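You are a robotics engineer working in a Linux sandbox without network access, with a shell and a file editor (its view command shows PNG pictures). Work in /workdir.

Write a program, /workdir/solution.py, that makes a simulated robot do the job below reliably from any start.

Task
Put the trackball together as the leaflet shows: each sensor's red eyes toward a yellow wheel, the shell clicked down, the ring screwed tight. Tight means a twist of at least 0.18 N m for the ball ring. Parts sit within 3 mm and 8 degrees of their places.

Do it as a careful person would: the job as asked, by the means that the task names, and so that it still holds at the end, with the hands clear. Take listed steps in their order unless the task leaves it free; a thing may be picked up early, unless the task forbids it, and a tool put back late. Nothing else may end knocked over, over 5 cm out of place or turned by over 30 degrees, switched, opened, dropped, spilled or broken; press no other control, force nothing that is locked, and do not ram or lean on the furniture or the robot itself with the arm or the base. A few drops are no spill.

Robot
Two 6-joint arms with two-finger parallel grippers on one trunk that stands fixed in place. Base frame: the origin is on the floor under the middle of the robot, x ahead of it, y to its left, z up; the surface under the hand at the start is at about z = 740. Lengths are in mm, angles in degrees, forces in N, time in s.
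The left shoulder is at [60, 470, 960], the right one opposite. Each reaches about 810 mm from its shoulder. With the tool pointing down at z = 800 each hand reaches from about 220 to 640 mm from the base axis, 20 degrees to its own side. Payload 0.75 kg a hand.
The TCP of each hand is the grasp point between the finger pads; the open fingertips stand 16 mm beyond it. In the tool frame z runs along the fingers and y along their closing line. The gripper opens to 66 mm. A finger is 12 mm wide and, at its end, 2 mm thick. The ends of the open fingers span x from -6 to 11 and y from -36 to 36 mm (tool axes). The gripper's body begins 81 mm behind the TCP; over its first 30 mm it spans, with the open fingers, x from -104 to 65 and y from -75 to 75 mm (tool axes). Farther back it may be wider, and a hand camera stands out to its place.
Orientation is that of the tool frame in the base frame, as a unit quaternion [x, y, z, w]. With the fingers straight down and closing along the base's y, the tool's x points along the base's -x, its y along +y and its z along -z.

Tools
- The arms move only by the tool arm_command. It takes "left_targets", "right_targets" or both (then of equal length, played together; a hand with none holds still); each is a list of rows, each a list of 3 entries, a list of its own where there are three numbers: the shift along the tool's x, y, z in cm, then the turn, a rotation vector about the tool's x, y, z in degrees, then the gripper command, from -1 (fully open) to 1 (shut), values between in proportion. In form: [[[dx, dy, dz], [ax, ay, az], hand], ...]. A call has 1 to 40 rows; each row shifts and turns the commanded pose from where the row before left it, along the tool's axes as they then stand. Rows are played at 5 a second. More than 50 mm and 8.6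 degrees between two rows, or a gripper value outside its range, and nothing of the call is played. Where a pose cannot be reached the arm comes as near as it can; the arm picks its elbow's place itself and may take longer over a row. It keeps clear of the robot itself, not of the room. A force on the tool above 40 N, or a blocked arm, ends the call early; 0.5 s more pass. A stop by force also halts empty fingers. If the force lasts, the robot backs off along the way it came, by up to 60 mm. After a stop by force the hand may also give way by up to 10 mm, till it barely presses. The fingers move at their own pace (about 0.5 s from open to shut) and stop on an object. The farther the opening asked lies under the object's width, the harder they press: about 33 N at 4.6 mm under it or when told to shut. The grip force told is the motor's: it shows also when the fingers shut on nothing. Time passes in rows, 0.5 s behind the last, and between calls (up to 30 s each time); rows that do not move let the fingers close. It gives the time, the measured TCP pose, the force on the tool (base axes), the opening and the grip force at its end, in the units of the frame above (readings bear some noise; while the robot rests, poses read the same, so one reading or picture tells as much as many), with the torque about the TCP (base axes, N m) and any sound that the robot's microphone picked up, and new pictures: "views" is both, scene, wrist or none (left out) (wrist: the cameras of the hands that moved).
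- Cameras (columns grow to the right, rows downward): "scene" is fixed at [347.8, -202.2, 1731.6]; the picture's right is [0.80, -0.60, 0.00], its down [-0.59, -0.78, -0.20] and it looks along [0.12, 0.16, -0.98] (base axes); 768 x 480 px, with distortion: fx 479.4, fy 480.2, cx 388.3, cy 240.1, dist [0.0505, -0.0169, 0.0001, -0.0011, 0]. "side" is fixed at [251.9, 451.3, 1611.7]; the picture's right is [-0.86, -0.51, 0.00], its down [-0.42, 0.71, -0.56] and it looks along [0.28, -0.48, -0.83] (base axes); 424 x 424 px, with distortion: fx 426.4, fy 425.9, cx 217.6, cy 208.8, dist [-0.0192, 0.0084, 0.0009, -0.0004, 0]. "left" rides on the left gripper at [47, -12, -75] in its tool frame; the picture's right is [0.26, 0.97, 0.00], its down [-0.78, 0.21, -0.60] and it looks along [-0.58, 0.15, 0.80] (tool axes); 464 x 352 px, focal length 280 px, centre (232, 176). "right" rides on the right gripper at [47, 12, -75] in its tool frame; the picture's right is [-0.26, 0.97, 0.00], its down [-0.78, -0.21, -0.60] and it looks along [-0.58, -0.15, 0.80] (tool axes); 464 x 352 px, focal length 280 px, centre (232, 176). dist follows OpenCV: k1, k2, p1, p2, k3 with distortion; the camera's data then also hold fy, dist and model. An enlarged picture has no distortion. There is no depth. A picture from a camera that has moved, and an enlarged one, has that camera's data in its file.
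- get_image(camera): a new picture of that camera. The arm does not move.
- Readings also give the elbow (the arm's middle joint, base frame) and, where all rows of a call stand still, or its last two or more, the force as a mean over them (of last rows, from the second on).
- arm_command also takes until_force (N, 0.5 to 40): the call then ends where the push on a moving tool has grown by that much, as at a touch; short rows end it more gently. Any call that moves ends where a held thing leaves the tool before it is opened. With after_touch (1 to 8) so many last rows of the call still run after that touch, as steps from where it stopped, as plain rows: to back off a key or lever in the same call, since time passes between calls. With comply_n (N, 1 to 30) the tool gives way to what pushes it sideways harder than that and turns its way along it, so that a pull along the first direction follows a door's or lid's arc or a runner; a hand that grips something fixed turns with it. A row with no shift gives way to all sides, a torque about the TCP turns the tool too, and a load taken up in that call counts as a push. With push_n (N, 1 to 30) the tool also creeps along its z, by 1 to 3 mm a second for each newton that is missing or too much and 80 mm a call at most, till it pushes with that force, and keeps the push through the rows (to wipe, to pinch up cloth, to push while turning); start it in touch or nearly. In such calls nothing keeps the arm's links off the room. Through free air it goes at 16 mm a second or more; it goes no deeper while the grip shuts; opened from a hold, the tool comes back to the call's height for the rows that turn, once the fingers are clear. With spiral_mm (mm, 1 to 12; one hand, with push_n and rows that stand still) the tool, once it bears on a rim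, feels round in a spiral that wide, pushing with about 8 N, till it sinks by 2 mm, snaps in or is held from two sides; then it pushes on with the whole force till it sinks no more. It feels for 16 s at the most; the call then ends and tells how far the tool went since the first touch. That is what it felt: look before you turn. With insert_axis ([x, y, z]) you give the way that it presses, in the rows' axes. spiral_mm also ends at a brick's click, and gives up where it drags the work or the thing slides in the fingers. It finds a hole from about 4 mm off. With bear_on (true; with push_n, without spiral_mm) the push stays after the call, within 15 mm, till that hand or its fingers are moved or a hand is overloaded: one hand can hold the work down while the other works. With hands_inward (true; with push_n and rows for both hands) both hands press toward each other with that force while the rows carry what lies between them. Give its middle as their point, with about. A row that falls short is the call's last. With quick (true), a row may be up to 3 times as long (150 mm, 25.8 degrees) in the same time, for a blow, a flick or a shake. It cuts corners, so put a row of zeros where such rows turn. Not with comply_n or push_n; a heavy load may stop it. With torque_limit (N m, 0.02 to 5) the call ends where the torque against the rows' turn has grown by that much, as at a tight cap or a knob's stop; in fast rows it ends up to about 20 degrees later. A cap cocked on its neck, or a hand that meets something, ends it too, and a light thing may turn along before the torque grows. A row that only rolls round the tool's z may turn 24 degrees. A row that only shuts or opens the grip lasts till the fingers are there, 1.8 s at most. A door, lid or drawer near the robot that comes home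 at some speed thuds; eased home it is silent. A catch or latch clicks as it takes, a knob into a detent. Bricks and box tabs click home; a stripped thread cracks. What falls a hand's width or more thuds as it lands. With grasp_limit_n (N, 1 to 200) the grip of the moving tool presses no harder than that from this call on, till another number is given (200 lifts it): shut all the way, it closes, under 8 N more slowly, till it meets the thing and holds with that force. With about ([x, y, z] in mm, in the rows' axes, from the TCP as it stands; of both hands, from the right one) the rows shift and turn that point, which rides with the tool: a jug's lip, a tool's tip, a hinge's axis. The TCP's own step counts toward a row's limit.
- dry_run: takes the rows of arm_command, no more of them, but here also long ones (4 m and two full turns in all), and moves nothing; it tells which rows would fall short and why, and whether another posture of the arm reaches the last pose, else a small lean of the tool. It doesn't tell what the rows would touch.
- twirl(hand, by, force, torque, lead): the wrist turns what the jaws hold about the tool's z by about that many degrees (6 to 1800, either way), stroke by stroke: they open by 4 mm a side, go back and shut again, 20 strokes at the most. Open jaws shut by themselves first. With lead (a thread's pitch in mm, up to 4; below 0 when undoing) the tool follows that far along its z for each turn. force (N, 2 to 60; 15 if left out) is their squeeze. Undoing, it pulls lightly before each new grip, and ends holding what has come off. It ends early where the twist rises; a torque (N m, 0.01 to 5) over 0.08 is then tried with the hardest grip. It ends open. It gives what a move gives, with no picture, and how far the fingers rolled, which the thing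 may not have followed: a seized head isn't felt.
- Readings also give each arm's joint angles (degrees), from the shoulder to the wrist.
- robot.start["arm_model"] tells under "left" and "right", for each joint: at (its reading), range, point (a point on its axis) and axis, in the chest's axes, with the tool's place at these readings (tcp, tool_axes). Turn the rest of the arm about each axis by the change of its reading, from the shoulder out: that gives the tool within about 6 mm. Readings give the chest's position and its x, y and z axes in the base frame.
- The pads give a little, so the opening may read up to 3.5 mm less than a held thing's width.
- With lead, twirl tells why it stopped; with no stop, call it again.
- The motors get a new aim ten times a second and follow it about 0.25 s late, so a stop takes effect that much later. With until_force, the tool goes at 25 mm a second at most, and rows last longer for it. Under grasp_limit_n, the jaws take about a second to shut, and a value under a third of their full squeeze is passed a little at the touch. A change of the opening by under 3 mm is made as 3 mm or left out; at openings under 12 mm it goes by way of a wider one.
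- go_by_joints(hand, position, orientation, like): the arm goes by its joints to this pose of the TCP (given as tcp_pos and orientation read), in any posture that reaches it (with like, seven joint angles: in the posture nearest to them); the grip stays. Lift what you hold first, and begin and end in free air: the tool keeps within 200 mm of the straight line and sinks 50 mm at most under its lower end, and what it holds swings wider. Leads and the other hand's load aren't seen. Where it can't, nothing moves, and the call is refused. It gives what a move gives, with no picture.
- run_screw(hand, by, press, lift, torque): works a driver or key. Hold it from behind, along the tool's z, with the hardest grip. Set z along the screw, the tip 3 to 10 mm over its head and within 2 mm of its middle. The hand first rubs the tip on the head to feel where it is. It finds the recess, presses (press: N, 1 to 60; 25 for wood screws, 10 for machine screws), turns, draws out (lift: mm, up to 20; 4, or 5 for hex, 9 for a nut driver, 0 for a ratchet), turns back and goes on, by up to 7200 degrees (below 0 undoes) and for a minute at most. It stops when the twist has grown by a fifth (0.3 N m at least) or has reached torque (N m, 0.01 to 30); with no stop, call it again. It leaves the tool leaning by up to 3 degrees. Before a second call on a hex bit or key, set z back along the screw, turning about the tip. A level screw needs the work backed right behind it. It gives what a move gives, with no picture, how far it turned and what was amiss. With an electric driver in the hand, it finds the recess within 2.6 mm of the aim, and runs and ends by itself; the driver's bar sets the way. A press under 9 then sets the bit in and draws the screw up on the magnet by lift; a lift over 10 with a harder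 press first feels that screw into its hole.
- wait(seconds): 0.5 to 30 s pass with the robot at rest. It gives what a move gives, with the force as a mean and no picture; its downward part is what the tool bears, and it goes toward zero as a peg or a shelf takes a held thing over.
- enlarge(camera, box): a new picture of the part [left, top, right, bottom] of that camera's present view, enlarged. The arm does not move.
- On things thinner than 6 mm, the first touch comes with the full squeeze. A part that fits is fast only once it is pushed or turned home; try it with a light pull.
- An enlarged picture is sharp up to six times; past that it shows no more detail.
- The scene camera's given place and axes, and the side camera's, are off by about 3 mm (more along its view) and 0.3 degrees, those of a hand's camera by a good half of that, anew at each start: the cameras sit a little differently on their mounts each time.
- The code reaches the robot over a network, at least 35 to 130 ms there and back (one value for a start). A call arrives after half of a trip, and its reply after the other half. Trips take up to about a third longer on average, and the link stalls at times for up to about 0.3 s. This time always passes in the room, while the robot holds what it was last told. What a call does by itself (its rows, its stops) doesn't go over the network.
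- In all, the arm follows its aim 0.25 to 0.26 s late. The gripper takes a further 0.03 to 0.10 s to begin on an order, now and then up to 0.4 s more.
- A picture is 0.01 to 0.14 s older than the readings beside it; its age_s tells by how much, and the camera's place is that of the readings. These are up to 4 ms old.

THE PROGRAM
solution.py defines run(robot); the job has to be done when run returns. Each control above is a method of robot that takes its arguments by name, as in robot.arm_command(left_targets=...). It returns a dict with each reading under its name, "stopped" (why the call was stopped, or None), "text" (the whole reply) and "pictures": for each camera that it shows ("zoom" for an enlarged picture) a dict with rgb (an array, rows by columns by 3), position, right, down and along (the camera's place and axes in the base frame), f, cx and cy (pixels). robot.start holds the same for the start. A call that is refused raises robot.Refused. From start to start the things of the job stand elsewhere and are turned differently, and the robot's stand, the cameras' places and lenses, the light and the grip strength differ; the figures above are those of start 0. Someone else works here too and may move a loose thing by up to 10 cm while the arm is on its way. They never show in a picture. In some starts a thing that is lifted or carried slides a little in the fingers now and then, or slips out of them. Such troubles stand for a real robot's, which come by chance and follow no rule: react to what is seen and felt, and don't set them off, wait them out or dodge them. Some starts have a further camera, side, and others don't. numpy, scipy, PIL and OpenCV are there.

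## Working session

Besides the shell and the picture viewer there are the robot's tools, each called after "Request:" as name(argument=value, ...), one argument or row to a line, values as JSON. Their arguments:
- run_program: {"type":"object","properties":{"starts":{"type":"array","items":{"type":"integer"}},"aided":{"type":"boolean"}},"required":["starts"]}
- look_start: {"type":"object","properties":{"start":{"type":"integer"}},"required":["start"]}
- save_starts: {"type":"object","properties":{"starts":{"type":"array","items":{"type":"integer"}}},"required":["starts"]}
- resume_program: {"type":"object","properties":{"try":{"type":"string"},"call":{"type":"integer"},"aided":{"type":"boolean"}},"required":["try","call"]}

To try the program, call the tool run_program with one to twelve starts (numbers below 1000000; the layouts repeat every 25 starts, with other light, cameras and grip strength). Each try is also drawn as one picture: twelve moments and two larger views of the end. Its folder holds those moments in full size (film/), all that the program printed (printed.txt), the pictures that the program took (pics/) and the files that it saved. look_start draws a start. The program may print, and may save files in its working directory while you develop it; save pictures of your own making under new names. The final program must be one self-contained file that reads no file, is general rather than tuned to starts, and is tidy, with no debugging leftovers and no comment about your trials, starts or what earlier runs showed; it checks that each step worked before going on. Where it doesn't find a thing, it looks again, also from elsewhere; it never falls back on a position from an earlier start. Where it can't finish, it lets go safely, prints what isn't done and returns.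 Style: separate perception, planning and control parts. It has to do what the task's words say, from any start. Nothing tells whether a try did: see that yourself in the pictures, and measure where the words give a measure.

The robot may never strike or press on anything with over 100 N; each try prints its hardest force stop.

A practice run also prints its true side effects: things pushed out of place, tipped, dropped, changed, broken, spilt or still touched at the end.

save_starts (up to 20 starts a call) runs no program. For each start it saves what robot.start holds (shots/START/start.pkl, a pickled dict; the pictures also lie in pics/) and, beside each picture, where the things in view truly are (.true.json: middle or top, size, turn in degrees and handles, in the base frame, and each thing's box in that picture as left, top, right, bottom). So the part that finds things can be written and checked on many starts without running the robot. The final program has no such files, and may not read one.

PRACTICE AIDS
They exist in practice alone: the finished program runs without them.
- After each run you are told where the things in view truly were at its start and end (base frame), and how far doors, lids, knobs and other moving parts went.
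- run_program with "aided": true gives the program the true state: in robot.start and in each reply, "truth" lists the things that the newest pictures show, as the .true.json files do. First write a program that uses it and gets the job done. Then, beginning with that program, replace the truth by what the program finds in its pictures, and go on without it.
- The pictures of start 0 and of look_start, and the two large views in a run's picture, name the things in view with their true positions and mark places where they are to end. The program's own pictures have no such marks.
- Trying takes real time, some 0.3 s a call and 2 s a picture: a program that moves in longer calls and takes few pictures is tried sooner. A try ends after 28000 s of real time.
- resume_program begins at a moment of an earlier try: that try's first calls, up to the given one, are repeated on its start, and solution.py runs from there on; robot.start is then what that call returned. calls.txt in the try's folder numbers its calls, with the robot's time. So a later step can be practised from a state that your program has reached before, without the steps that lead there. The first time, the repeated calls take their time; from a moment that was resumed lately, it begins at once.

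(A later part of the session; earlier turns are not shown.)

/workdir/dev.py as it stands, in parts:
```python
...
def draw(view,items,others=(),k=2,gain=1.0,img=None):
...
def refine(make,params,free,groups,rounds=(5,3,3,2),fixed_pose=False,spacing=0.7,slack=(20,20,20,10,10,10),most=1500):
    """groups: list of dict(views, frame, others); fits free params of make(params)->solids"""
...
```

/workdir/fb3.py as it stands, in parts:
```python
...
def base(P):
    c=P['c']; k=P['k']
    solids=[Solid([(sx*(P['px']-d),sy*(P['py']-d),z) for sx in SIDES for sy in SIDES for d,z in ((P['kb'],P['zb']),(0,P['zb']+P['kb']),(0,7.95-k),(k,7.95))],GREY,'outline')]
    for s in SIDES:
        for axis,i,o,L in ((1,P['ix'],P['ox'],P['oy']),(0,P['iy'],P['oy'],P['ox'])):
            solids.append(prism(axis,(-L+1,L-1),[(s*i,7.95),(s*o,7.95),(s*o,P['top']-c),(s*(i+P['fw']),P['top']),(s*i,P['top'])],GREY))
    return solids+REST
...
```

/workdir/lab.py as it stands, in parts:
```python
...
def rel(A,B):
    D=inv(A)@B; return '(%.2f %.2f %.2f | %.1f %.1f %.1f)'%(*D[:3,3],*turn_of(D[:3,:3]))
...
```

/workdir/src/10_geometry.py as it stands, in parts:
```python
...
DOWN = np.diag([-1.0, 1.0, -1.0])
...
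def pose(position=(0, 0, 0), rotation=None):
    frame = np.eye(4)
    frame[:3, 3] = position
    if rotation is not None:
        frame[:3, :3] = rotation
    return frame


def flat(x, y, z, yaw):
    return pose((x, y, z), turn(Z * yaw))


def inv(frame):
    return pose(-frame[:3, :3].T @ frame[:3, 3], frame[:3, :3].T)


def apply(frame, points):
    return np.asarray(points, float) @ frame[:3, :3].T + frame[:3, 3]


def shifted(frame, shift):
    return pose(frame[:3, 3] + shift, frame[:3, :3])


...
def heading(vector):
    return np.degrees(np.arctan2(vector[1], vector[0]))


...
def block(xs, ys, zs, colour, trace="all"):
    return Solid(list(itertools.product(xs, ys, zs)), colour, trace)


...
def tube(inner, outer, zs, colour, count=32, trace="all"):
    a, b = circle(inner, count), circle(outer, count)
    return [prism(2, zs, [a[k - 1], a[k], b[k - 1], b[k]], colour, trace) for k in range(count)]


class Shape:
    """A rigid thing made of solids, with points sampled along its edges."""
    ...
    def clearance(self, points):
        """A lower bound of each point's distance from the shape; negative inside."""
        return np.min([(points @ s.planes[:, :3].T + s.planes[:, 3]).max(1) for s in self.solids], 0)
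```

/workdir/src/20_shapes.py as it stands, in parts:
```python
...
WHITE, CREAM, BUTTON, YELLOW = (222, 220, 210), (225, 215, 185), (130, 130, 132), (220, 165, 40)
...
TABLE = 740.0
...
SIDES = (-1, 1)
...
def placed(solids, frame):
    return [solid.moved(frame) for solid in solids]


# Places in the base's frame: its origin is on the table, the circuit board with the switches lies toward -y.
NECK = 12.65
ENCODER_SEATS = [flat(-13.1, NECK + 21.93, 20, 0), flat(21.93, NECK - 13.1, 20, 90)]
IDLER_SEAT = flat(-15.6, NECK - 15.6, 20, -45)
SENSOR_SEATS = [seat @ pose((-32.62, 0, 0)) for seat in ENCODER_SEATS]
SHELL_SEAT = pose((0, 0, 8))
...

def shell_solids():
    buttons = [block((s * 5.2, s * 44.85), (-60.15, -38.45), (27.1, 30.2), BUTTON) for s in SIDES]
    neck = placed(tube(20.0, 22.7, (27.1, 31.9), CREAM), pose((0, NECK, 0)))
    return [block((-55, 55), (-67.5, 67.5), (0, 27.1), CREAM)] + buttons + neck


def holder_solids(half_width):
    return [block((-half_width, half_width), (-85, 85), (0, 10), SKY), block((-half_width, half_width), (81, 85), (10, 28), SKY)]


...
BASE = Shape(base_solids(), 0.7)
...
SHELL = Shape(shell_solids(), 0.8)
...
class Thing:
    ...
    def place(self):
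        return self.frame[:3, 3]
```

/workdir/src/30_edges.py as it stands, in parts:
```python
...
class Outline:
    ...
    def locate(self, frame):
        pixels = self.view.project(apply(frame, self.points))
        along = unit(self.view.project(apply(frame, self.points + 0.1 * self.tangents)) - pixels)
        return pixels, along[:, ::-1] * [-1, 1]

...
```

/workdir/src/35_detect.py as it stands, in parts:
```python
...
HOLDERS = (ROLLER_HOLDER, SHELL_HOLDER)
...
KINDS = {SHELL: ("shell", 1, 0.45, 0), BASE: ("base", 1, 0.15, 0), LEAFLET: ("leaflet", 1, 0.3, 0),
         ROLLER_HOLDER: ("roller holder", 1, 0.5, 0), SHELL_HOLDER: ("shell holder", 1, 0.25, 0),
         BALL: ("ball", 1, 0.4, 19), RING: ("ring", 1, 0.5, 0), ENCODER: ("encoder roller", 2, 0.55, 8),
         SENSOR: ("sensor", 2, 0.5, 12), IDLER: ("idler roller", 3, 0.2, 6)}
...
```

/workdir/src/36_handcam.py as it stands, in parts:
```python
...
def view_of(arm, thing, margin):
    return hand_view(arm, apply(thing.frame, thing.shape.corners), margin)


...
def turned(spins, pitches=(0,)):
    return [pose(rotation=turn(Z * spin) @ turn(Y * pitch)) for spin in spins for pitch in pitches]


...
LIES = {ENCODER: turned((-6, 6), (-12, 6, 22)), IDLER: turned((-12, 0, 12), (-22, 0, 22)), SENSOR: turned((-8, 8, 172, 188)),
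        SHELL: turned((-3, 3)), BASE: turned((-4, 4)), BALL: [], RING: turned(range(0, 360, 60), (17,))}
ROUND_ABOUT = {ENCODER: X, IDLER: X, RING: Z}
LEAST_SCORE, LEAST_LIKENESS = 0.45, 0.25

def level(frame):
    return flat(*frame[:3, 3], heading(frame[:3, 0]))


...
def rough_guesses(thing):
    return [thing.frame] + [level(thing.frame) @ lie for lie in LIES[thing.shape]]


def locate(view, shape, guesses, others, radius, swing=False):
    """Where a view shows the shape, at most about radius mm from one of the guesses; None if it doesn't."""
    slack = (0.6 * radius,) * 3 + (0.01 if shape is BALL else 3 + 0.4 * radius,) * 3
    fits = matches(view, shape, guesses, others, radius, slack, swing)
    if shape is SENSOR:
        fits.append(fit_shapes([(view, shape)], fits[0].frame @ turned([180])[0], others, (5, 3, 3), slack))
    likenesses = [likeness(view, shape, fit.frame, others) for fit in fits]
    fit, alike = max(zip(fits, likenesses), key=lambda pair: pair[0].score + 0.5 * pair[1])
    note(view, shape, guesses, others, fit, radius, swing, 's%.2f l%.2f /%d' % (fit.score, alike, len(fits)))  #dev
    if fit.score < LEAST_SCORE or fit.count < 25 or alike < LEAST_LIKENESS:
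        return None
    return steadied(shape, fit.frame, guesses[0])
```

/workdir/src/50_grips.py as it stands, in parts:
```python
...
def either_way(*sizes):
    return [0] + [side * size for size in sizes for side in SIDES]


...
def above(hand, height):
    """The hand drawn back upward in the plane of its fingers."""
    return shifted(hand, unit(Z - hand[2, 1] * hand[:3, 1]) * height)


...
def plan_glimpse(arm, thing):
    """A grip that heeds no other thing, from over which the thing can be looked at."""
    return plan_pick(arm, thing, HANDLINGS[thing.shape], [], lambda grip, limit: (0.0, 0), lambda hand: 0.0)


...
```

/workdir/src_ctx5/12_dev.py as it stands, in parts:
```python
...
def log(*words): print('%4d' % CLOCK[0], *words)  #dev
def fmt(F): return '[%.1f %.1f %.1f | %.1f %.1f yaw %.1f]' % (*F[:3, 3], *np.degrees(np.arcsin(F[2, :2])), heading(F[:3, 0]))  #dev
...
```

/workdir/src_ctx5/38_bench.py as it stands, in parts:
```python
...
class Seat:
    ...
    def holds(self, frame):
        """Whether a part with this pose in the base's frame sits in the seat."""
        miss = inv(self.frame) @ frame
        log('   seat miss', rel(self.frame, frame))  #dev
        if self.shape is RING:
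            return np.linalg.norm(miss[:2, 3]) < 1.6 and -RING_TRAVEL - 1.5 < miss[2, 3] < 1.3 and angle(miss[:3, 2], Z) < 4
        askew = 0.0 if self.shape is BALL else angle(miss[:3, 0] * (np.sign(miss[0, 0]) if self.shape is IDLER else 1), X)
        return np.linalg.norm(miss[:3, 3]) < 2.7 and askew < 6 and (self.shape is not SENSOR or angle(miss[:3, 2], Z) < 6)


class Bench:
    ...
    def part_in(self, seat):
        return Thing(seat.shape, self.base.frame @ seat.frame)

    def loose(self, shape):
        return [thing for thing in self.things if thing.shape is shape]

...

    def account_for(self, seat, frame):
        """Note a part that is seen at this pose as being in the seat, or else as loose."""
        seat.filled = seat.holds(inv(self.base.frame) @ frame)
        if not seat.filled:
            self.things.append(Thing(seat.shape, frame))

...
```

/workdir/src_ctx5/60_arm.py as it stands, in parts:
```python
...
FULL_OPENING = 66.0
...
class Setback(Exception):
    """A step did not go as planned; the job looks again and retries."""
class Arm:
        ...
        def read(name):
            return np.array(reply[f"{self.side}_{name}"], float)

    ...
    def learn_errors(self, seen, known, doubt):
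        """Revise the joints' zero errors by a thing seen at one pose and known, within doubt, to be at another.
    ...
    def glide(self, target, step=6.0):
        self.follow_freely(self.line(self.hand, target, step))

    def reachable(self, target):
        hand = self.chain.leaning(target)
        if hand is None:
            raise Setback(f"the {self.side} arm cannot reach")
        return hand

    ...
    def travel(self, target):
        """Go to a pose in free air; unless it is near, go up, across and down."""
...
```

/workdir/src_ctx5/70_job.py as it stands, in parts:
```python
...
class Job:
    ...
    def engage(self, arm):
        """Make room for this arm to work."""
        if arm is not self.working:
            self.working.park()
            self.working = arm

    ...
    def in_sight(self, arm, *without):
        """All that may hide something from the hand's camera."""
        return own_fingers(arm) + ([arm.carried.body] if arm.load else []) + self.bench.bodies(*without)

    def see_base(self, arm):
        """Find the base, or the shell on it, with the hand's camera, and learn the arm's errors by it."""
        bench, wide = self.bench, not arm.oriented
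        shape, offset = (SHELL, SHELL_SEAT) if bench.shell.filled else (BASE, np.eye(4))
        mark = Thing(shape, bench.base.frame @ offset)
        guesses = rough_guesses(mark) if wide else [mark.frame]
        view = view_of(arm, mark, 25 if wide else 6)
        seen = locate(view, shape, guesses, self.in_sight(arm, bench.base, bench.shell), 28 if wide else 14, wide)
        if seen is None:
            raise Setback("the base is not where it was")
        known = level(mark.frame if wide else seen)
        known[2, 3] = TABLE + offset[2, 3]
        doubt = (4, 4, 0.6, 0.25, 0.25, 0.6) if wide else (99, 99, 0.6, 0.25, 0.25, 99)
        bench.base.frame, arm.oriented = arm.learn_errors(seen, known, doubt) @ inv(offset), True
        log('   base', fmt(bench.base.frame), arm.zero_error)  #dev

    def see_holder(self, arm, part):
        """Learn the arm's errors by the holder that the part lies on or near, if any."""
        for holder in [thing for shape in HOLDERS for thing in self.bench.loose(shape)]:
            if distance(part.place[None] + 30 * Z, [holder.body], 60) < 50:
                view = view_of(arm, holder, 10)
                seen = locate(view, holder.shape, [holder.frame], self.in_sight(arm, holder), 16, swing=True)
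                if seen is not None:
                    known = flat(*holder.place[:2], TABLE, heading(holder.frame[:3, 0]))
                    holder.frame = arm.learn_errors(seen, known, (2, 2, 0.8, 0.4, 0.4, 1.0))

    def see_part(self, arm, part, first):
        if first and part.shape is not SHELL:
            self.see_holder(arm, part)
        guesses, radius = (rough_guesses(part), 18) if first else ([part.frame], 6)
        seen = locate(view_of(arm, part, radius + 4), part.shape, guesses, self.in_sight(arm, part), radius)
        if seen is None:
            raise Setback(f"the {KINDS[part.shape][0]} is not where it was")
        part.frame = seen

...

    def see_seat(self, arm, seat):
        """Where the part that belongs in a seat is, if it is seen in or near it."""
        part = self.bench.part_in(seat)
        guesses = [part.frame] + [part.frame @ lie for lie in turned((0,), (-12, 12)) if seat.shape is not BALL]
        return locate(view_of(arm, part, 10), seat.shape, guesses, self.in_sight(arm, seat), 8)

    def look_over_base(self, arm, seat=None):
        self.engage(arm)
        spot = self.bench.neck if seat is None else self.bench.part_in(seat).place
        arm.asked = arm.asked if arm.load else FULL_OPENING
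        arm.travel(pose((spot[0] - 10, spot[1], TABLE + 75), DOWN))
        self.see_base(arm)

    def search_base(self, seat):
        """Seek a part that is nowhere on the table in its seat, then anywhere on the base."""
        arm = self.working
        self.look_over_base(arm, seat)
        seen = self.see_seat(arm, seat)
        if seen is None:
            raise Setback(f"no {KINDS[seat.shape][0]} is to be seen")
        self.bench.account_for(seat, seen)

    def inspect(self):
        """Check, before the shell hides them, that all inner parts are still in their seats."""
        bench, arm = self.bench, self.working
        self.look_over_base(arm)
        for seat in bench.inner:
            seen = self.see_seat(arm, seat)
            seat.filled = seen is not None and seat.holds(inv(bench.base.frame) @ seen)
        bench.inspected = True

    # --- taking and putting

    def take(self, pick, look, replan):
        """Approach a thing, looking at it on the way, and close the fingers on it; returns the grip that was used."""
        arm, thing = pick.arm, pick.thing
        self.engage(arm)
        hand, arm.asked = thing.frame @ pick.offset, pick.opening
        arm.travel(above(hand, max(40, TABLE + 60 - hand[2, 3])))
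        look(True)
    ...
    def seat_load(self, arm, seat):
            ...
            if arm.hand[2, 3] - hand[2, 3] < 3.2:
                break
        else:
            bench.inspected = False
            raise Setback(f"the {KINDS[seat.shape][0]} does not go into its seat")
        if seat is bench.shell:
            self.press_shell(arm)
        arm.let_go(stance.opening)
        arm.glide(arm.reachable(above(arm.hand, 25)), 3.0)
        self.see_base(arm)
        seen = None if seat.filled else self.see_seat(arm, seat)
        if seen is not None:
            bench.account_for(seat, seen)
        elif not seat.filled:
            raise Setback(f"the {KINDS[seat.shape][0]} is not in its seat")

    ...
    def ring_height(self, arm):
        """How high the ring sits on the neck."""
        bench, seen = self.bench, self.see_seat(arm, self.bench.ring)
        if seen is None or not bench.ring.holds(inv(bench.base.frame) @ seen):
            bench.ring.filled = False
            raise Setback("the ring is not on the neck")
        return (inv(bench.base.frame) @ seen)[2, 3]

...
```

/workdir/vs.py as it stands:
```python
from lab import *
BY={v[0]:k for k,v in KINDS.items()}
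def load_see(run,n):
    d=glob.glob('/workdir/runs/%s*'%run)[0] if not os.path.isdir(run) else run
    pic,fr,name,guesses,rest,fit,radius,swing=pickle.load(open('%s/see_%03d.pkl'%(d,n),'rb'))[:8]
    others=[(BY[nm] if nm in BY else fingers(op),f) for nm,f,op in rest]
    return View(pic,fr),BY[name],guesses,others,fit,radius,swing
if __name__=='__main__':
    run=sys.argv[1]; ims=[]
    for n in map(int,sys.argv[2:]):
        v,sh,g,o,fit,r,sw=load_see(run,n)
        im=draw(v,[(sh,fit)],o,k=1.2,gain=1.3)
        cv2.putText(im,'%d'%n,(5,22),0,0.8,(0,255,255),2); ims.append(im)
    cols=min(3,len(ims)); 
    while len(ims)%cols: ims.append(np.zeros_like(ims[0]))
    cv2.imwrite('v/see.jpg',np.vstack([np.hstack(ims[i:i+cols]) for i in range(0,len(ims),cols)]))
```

View /workdir/v/see.jpg

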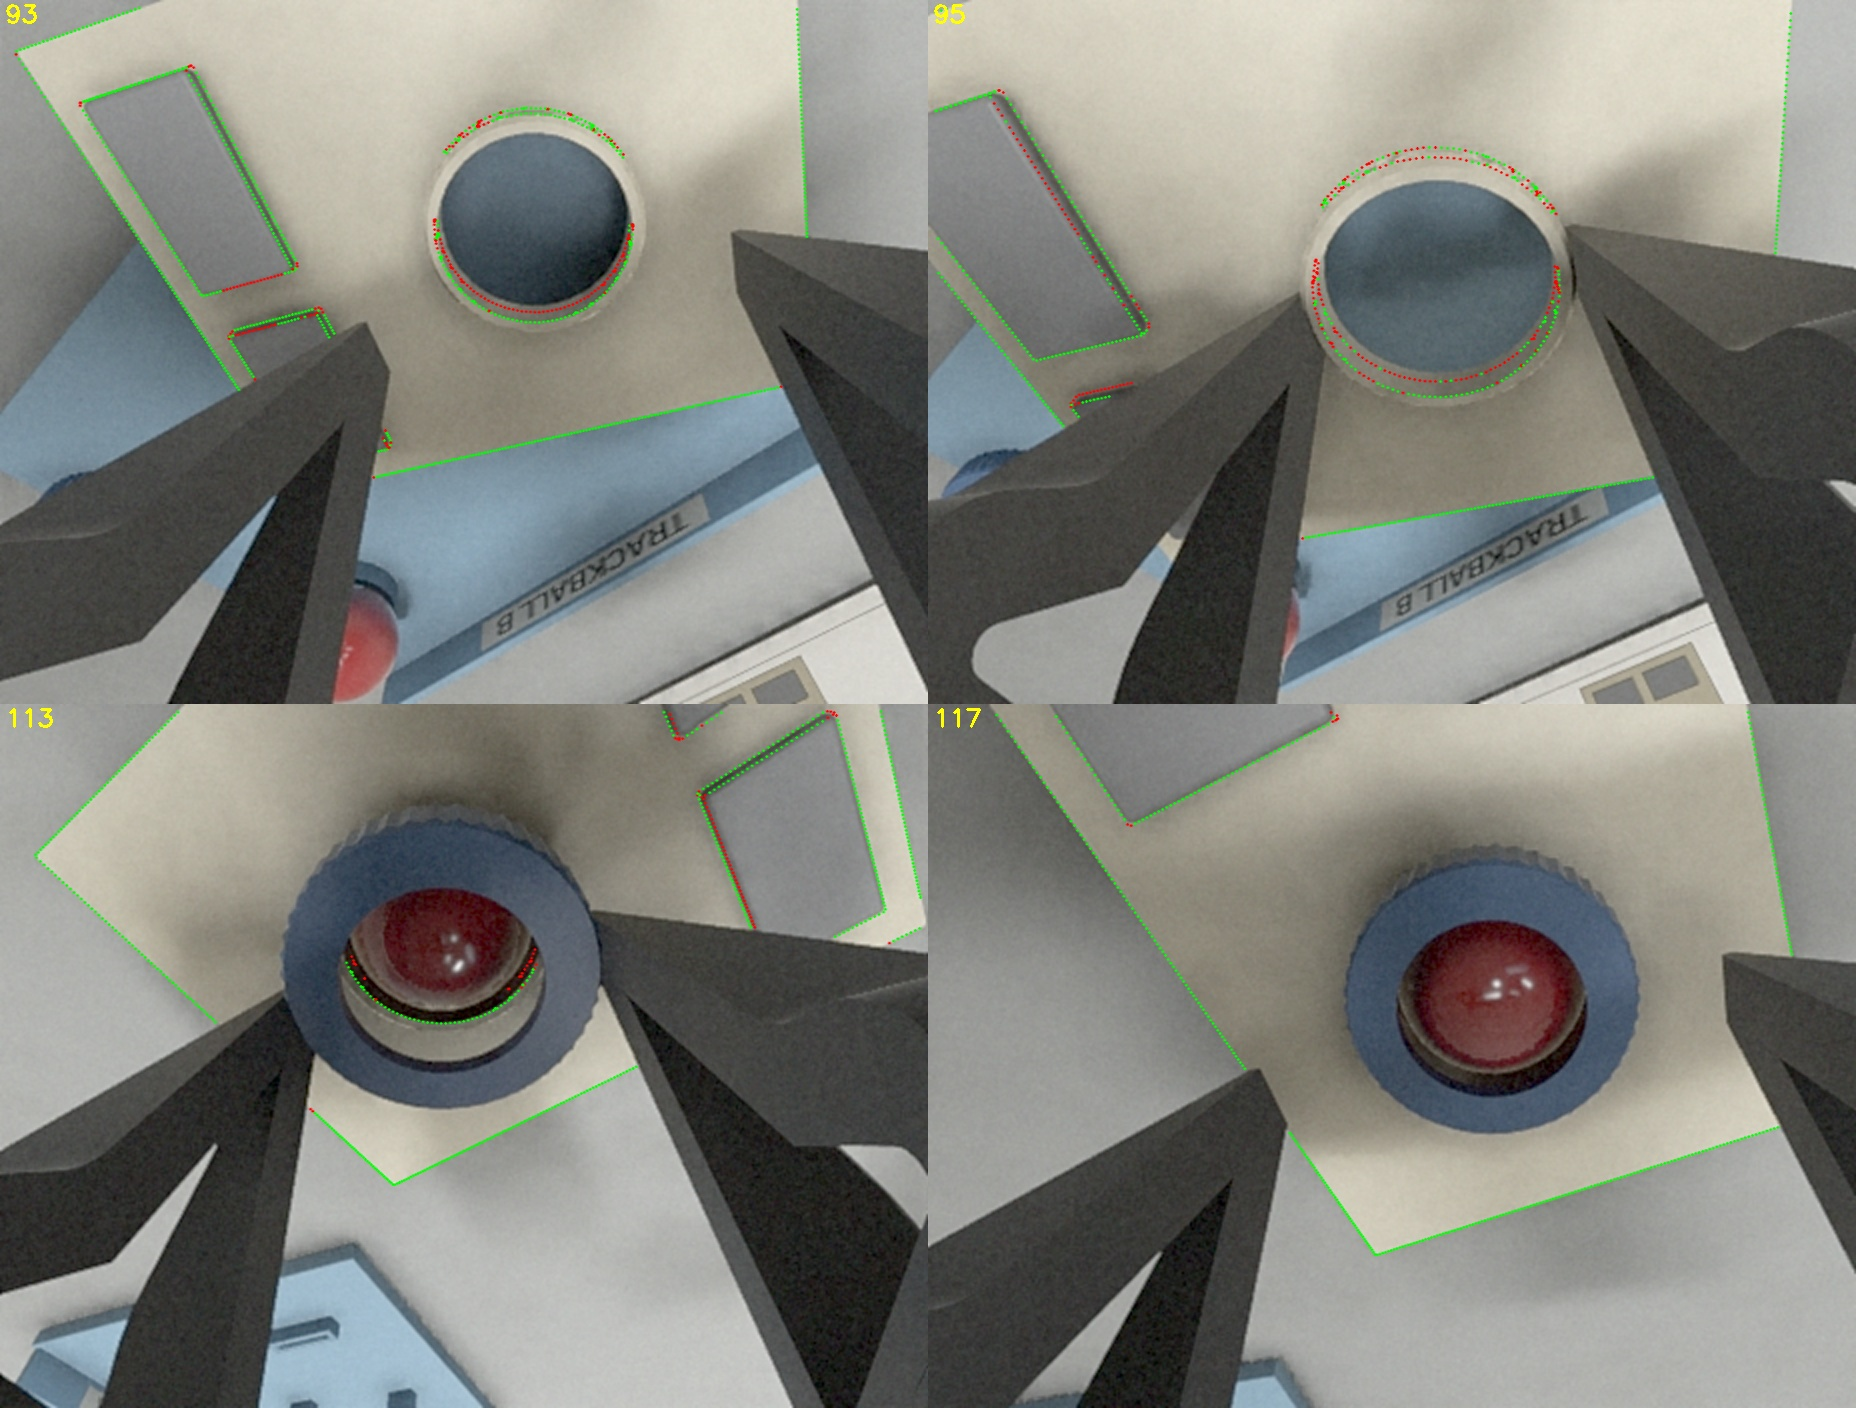

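```bash
cd /workdir; python - <<'EOF'
p='src/20_shapes.py'; s=open(p).read()
old=s[s.index('def shell_solids'):s.index('def holder_solids')]
new='''def shell_solids():
    solids = [block((s * 5.2, s * 44.85), (-60.15, -38.45), (27.1, 30.2), BUTTON) for s in SIDES]
    solids += [block((s * 21, s * 55), (-67.5, 67.5), (0, 27.1), CREAM) for s in SIDES]
    solids += [block((-21, 21), (NECK + s * 21, s * 67.5), (0, 27.1), CREAM) for s in SIDES]
    return solids + placed(tube(20.0, 22.7, (24.6, 31.9), CREAM) + tube(21, 31, (25, 27.1), CREAM, 12, None), pose((0, NECK, 0)))


'''
s=s.replace(old,new); open(p,'w').write(s)
EOF
cat > fs.py <<'EOF'
from vs import *
def groups(run,ns):
    G=[]
    for n in ns:
        v,sh,g,o,fit,r,sw=load_see(run,n); G.append(dict(views=[v],frame=locate(v,sh,[fit],o,r),others=o,n=n,g0=g[0],f0=fit))
    return G
def shell(P):
    H=P['H']
    solids = [block((s * P['b0'], s * P['b1']), (P['y0'], P['y1']), (H, P['bz']), BUTTON) for s in SIDES]
    solids += [block((s * 21, s * 55), (-67.5, 67.5), (0, H), CREAM) for s in SIDES]
    solids += [block((-21, 21), (NECK + s * 21, s * 67.5), (0, H), CREAM) for s in SIDES]
    return solids + placed(tube(P['ri'], P['ro'], (P['z0'], P['z1']), CREAM) + tube(21.3, 31, (26, H), CREAM, 12, None), pose((0, P['ny'], 0)))
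G=groups('038',[93,94,95,96,97,102,103,105,112,113,115,117,119,121])
P=refine(shell,dict(H=27.1,b0=5.2,b1=44.85,y0=-60.15,y1=-38.45,bz=30.2,ri=20,ro=22.7,z0=24.6,z1=31.9,ny=NECK),['b0','b1','y0','y1','bz','ri','ro','z0','z1','ny'],G,rounds=(5,4,3,2),spacing=.8,most=900)
for g in G[:5]: print(g['n'],rel(g['f0'],g['frame']))
ims=[draw(g['views'][0],[(Shape(shell(P),.7),g['frame'])],g['others'],k=2,gain=1.0) for g in G if g['n'] in (94,96,97,103)]
cv2.imwrite('v/see.jpg',np.vstack([np.hstack(ims[:2]),np.hstack(ims[2:])]))
for n in (59,60,64,68,85,86,88,45,54,78,14,36):
    v,sh,g,o,fit,r,sw=load_see('038',n); out=[]
    NS['note']=lambda view,shape,guesses,others,f,radius,swing,text: out.append((f,text))
    locate(v,sh,g[:1],o,3); print(n,out[0][1],rel(g[0],out[0][0].frame))
EOF
python fs.py
```

```text
reach 5 inl 0.857
reach 4 inl 0.858
reach 3 inl 0.858
reach 2 inl 0.856
b0=5.38(0.02), b1=45.04(0.02), y0=-60.35(0.04), y1=-38.98(0.03), bz=30.06(0.05), ri=19.68(0.03), ro=22.90(0.05), z0=24.39(0.19), z1=32.36(0.10), ny=12.45(0.04)
93 (0.22 -0.00 -0.31 | -0.5 0.1 -0.2)
94 (0.24 0.07 -0.22 | -0.4 0.1 -0.2)
95 (0.31 0.11 -0.26 | -0.6 -0.0 -0.2)
96 (0.27 0.09 -0.19 | -0.4 0.0 -0.2)
97 (0.25 0.02 -0.26 | -0.5 0.1 -0.2)
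59 s0.64 l0.61 /3 (1.41 0.14 0.30 | -0.6 0.7 0.1)
60 s0.96 l1.00 /3 (1.80 -1.50 0.45 | -3.6 4.3 179.6)
64 s0.67 l0.91 /4 (0.36 -1.98 -0.51 | 0.6 2.4 0.3)
68 s0.69 l0.92 /4 (0.29 1.78 1.95 | -0.2 2.9 0.1)
85 s0.77 l0.63 /4 (0.39 -0.02 -0.45 | -1.1 -0.4 0.7)
86 s0.97 l1.00 /2 (1.73 -0.42 -0.29 | -2.5 2.4 179.8)
88 s0.66 l0.92 /4 (0.15 0.74 1.39 | 0.5 0.7 -0.0)
45 s0.90 l0.92 /3 (0.19 0.16 -0.03 | -0.1 1.4 -0.1)
54 s0.88 l0.91 /4 (0.73 0.28 -0.15 | 0.9 1.6 0.3)
78 s0.75 l0.63 /4 (0.30 0.08 -0.88 | 0.1 -0.4 0.1)
14 s0.80 l0.79 /1 (-0.09 0.32 -0.57 | 0.4 -0.7 -0.0)
36 s1.00 l0.93 /2 (-0.03 -0.12 -0.12 | -0.4 0.5 -0.0)
```

View /workdir/v/see.jpg

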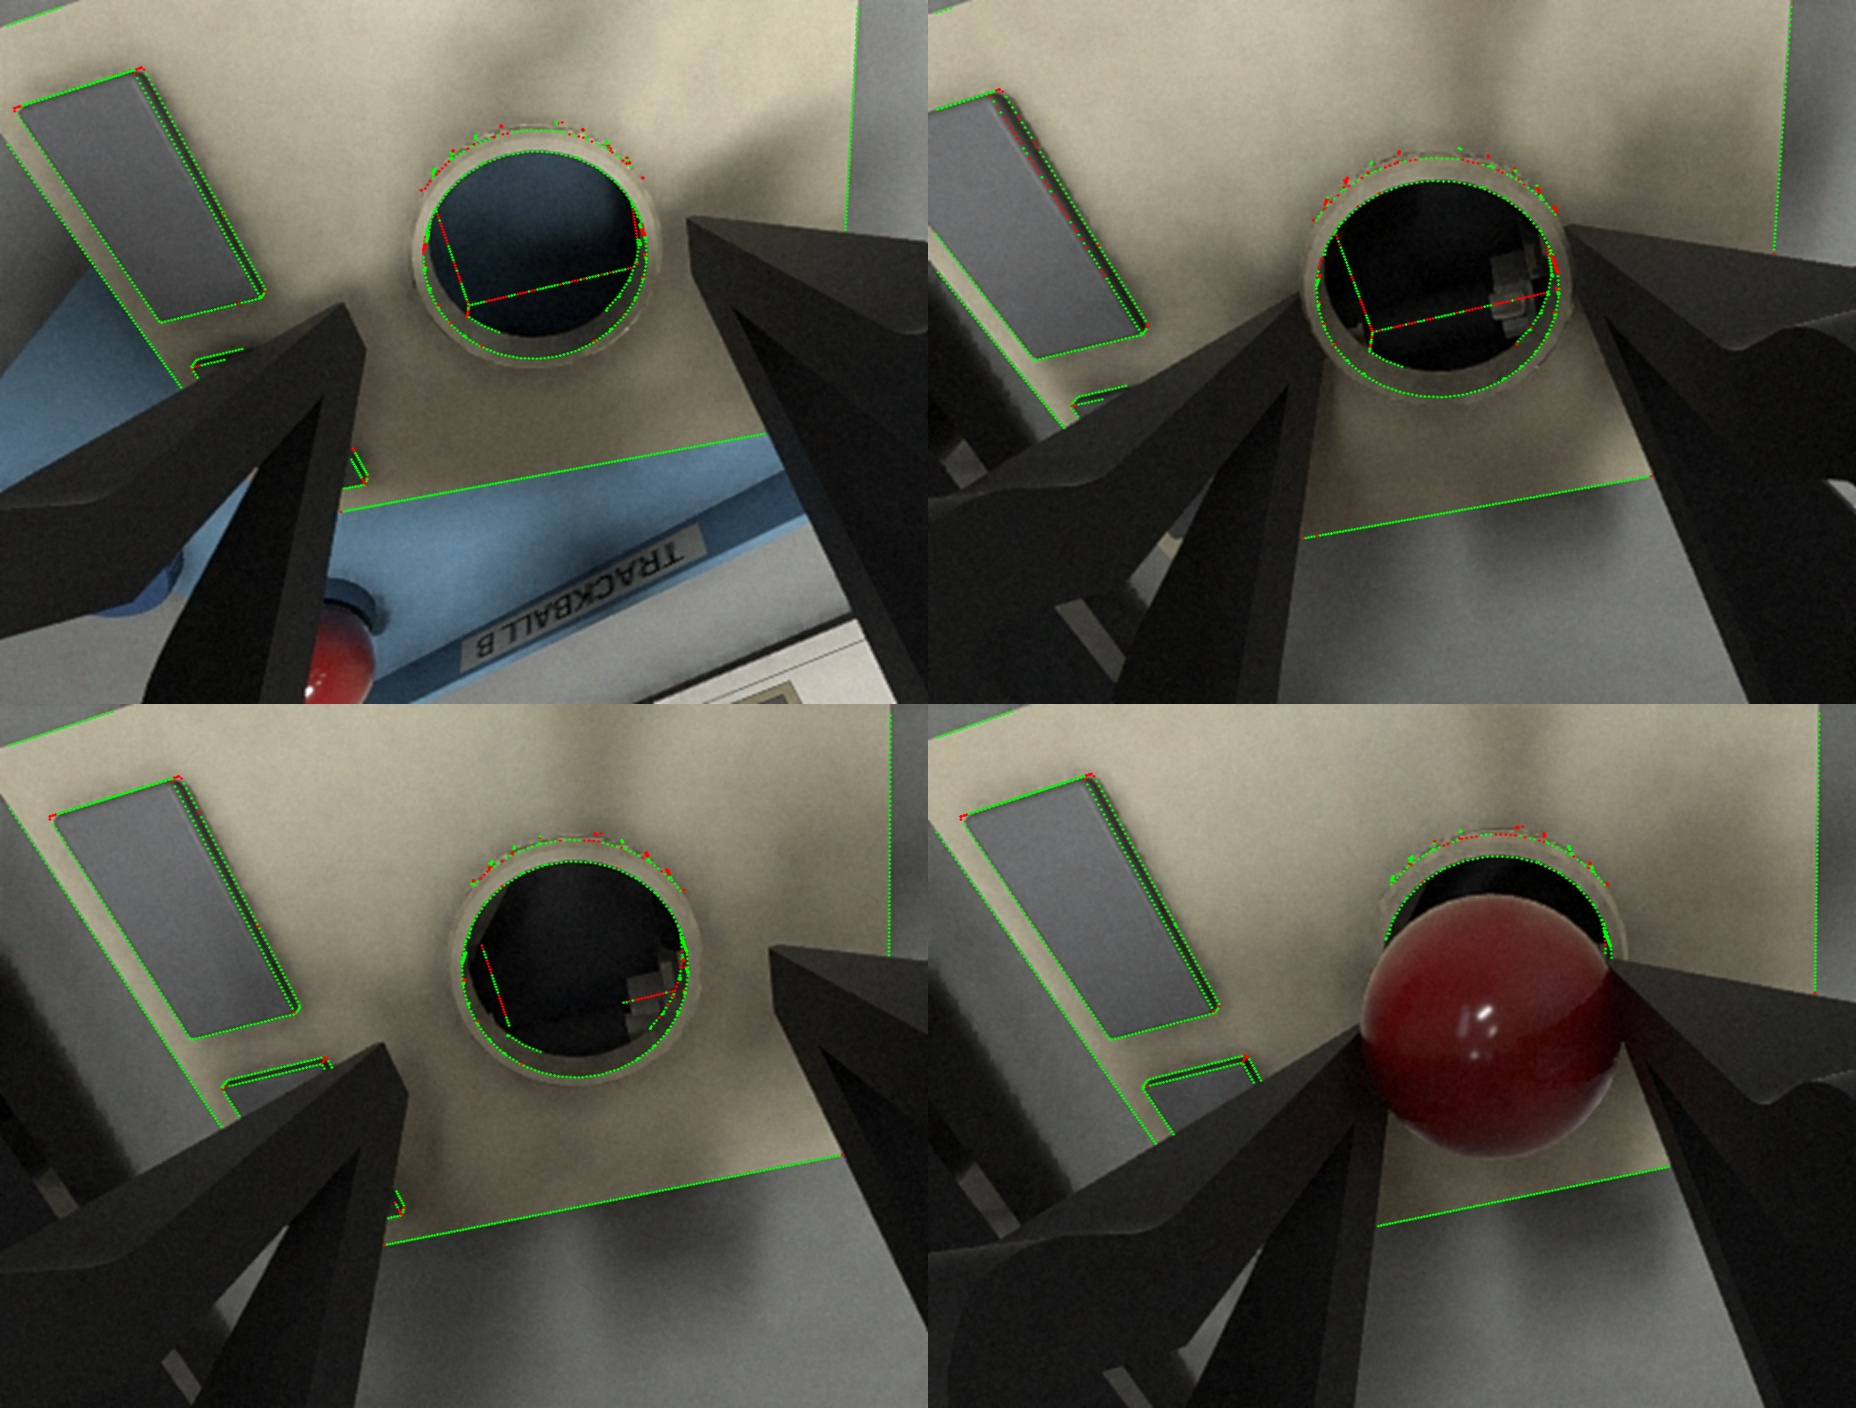

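```bash
cd /workdir; python - <<'EOF'
p='src/20_shapes.py'; s=open(p).read()
old=s[s.index('def shell_solids'):s.index('def holder_solids')]
new='''def shell_solids():
    solids = placed(tube(19.7, 22.8, (24.4, 32.2), CREAM) + tube(21, 31, (25, 27.1), CREAM, 12, None), pose((0, NECK, 0)))
    for s in SIDES:
        solids.append(block((s * 5.35, s * 45), (-60.35, -39), (27.1, 30.05), BUTTON))
        solids += [block((s * 21, s * 55), (-67.5, 67.5), (25, 27.1), CREAM), block((-21, 21), (NECK + s * 21, s * 67.5), (25, 27.1), CREAM)]
        solids += [block((s * 52.5, s * 55), (-67.5, 67.5), (0, 25), CREAM), block((-52.5, 52.5), (s * 65, s * 67.5), (0, 25), CREAM)]
    return solids


'''
s=s.replace(old,new)
s=s.replace('''NECK = 12.65
ENCODER_SEATS = [flat(-13.1, NECK + 21.93, 20, 0), flat(21.93, NECK - 13.1, 20, 90)]
IDLER_SEAT = flat(-15.6, NECK - 15.6, 20, -45)''','''NECK = 12.5
ENCODER_SEATS = [flat(-13.1, 34.55, 20, 0), flat(21.93, -0.48, 20, 90)]
IDLER_SEAT = flat(-15.6, -2.98, 20, -45)''')
open(p,'w').write(s)

p='src/36_handcam.py'; s=open(p).read()
s=s.replace("SHELL: turned((-3, 3)), BASE: turned((-4, 4))","SHELL: turned((-4, 4)), BASE: turned((-4, 4))")
open(p,'w').write(s)

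p='src/70_job.py'; s=open(p).read()
old=s[s.index('    def see_base'):s.index('    def see_part')]
new='''    def see_base(self, arm):
        """Find the base, or the shell on it, with the hand's camera, and learn the arm's errors by it."""
        bench, seen = self.bench, None
        shape, offset = (SHELL, SHELL_SEAT) if bench.shell.filled else (BASE, np.eye(4))
        mark, others = Thing(shape, bench.base.frame @ offset), self.in_sight(arm, bench.base, bench.shell)
        if arm.oriented:
            seen = locate(view_of(arm, mark, 6), shape, rough_guesses(mark), others, 12)
        if seen is None:
            guesses = [level(mark.frame) @ lie for lie in turned(either_way(4, 8, 12, 16))]
            seen = locate(view_of(arm, mark, 25), shape, guesses, others, 30, swing=not arm.oriented)
        if seen is None:
            raise Setback("the base is not where it was")
        known = level(seen if arm.oriented else mark.frame)
        known[2, 3] = TABLE + offset[2, 3]
        doubt = (99, 99, 0.6, 0.25, 0.25, 99) if arm.oriented else (4, 4, 0.6, 0.25, 0.25, 0.6)
        bench.base.frame, arm.oriented = arm.learn_errors(seen, known, doubt) @ inv(offset), True
        log('   base', fmt(bench.base.frame), arm.zero_error)  #dev

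    def see_holder(self, arm, part):
        """Learn the arm's errors by the holder that the part lies on or near, if any."""
        for holder in [thing for shape in HOLDERS for thing in self.bench.loose(shape)]:
            if holder.shape.clearance(apply(inv(holder.frame), [part.place]))[0] < 40:
                seen = locate(view_of(arm, holder, 10), holder.shape, [holder.frame], self.in_sight(arm, holder), 16, swing=True)
                if seen is not None:
                    known = flat(*holder.place[:2], TABLE, heading(holder.frame[:3, 0]))
                    holder.frame = arm.learn_errors(seen, known, (2, 2, 0.8, 0.4, 0.4, 1.0))

'''
s=s.replace(old,new)
old=s[s.index('    def see_seat'):s.index('    # --- taking and putting')]
new='''    def see_seat(self, arm, seat):
        """Where the part that belongs in a seat is, if it is seen in or near it."""
        part, others = self.bench.part_in(seat), self.in_sight(arm, seat)
        view = view_of(arm, part, 10)
        seen = locate(view, seat.shape, [part.frame], others, 4, least_score=0.6)
        if seen is None or not self.bench.is_seated(seat, seen):
            seen = locate(view, seat.shape, rough_guesses(part), others, 12)
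        return seen

    def look_over_base(self, arm, hand=None):
        self.engage(arm)
        arm.asked = arm.asked if arm.load else FULL_OPENING
        arm.travel(pose(self.bench.neck + (-10, 0, 75), DOWN) if hand is None else hand)
        self.see_base(arm)

    def search_base(self, seat):
        """Seek a part that is nowhere on the table in its seat, then anywhere on the base."""
        arm, part = self.working, self.bench.part_in(seat)
        glimpse = plan_glimpse(arm, part)
        self.look_over_base(arm, glimpse and shifted(part.frame @ glimpse.offset, 35 * Z))
        seen = self.see_seat(arm, seat)
        if seen is None:
            raise Setback(f"no {KINDS[seat.shape][0]} is to be seen")
        self.bench.account_for(seat, seen)

    def inspect(self):
        """Check, before the shell hides them, that all inner parts are still in their seats."""
        bench, arm = self.bench, self.working
        self.look_over_base(arm)
        for seat in bench.inner:
            seen = self.see_seat(arm, seat)
            seat.filled = seen is not None and bench.is_seated(seat, seen)
        bench.inspected = True

'''
s=s.replace(old,new)
s=s.replace("if seen is None or not bench.ring.holds(inv(bench.base.frame) @ seen):","if seen is None or not bench.is_seated(bench.ring, seen):")
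s=s.replace('''        arm.glide(arm.reachable(above(arm.hand, 25)), 3.0)
        self.see_base(arm)
        seen = None if seat.filled else self.see_seat(arm, seat)
''','''        arm.glide(arm.reachable(above(arm.hand, 25)), 3.0)
        self.see_base(arm)
        seen = None if seat.filled else self.see_seat(arm, seat)
''')
open(p,'w').write(s)
p='src/38_bench.py'; s=open(p).read()
s=s.replace('''    def account_for(self, seat, frame):''','''    def is_seated(self, seat, frame):
        return seat.holds(inv(self.base.frame) @ frame)

    def account_for(self, seat, frame):''').replace("seat.filled = seat.holds(inv(self.base.frame) @ frame)","seat.filled = self.is_seated(seat, frame)")
s=s.replace("        log('   seat miss', rel(self.frame, frame))  #dev\n","")
open(p,'w').write(s)
p='src/36_handcam.py'; s=open(p).read()
s=s.replace("def locate(view, shape, guesses, others, radius, swing=False):","def locate(view, shape, guesses, others, radius, swing=False, least_score=0.5):").replace("fit.score < LEAST_SCORE","fit.score < least_score").replace("LEAST_SCORE, LEAST_LIKENESS = 0.45, 0.25","LEAST_LIKENESS = 0.25")
open(p,'w').write(s)
EOF
export OMP_NUM_THREADS=1 OPENBLAS_NUM_THREADS=1; python rb.py 038 shell; python tl.py 038 > v/tl.txt; grep ' shell  ' v/tl.txt | cut -c1-150 | head -8; cat td.py | head -40
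```

```text
shell [G] n 56 bad 0.00 med d 0.00 a 0.01 t 0.21 bad: 
 93 shell    r18 s0.91 l1.00 /3 n259 new (1.54 -3.48 1.57 | -1.2 0.1 0.4)  vs old (0.22 -0.02 -0.33 | -0.5 0.1 -0.2) 0.3s
 94 shell    r6  s0.90 l1.00 /1 n226 new (-0.18 -0.05 -0.28 | -0.6 0.3 -0.2)  vs old (0.27 0.02 -0.24 | -0.4 0.1 -0.3) 0.1s
 95 shell    r5  s0.90 l1.00 /1 n186 new (0.18 -0.15 0.57 | -0.4 0.2 -0.3)  vs old (0.37 0.11 -0.29 | -0.7 0.0 -0.3) 0.1s
 96 shell    r5  s0.91 l0.99 /1 n193 new (0.39 0.08 -0.33 | -0.8 0.1 -0.5)  vs old (0.31 0.07 -0.24 | -0.5 0.1 -0.3) 0.1s
 97 shell    r14 s0.93 l1.00 /1 n252 new (0.36 0.00 0.10 | -0.3 -1.1 -0.1)  vs old (0.25 0.01 -0.27 | -0.5 0.1 -0.3) 0.1s
102 shell    r14 s0.91 l1.00 /1 n200 new (-0.49 -0.27 2.05 | -0.4 0.5 -0.5)  vs old (0.21 0.03 -0.38 | -0.8 0.1 -0.2) 0.1s
103 shell    r14 s0.95 l1.00 /1 n191 new (-0.17 0.03 -0.36 | -0.9 0.3 -0.2)  vs old (0.30 0.05 -0.28 | -0.6 0.2 -0.3) 0.1s
105 shell    r14 s0.86 l1.00 /1 n229 new (0.50 0.04 -0.51 | -0.7 0.2 -0.4)  vs old (0.28 0.02 -0.27 | -0.5 0.2 -0.3) 0.1s
from sv import *
import collections
INV={v:k for k,v in SHAPES.items()}; INV[LEAFLET]='trackball leaflet'
R=collections.defaultdict(list); ims=[]
for s in range(25):
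    V,T,W=load_sv(s); m=Map(V); t0=time.time(); F=things_on(m); dt=time.time()-t0
    im=np.ascontiguousarray(np.clip(np.exp(m.tones)*172-12,0,255).astype(np.uint8)[...,::-1])
    b=[t for t in T if t['name']=='trackball base'][0]; e=[f for f in F if f.shape is BASE][0].place[:2]-b['centre'][:2]
    for f in F:
        c=apply(f.frame,f.shape.corners); cv2.polylines(im,[cv2.convexHull((c[:,1::-1]-(-520,176)).round().astype(np.int32))],True,(0,0,255),2)
        tt=[t for t in T if t['name']==INV[f.shape]]
        if f.shape is LEAFLET: R['leaflet'].append('%d:%.2f'%(s,f.score)); continue
        t=min(tt,key=lambda t:np.hypot(*(t['centre'][:2]-f.place[:2]))); d=np.hypot(*(t['centre'][:2]+e-f.place[:2])); dy=wrap(heading(f.frame[:3,0])-t['yaw'])
        if f.shape in(BALL,RING): dy=0
        if f.shape is IDLER: dy=wrap(2*dy)/2
        R[KINDS[f.shape][0]].append('%d:%.2f'%(s,f.score)+('!' if d>20 else '(%.0f,%.0f)'%(d,dy) if d>5 or abs(dy)>4 else ''))
    ims.append(np.ascontiguousarray(im[::-1,::-1]))
print(dt)
for k,v in R.items(): print(k,len(v),' '.join(v))
cv2.imwrite('v/a.png',mont(ims,5,380))
```

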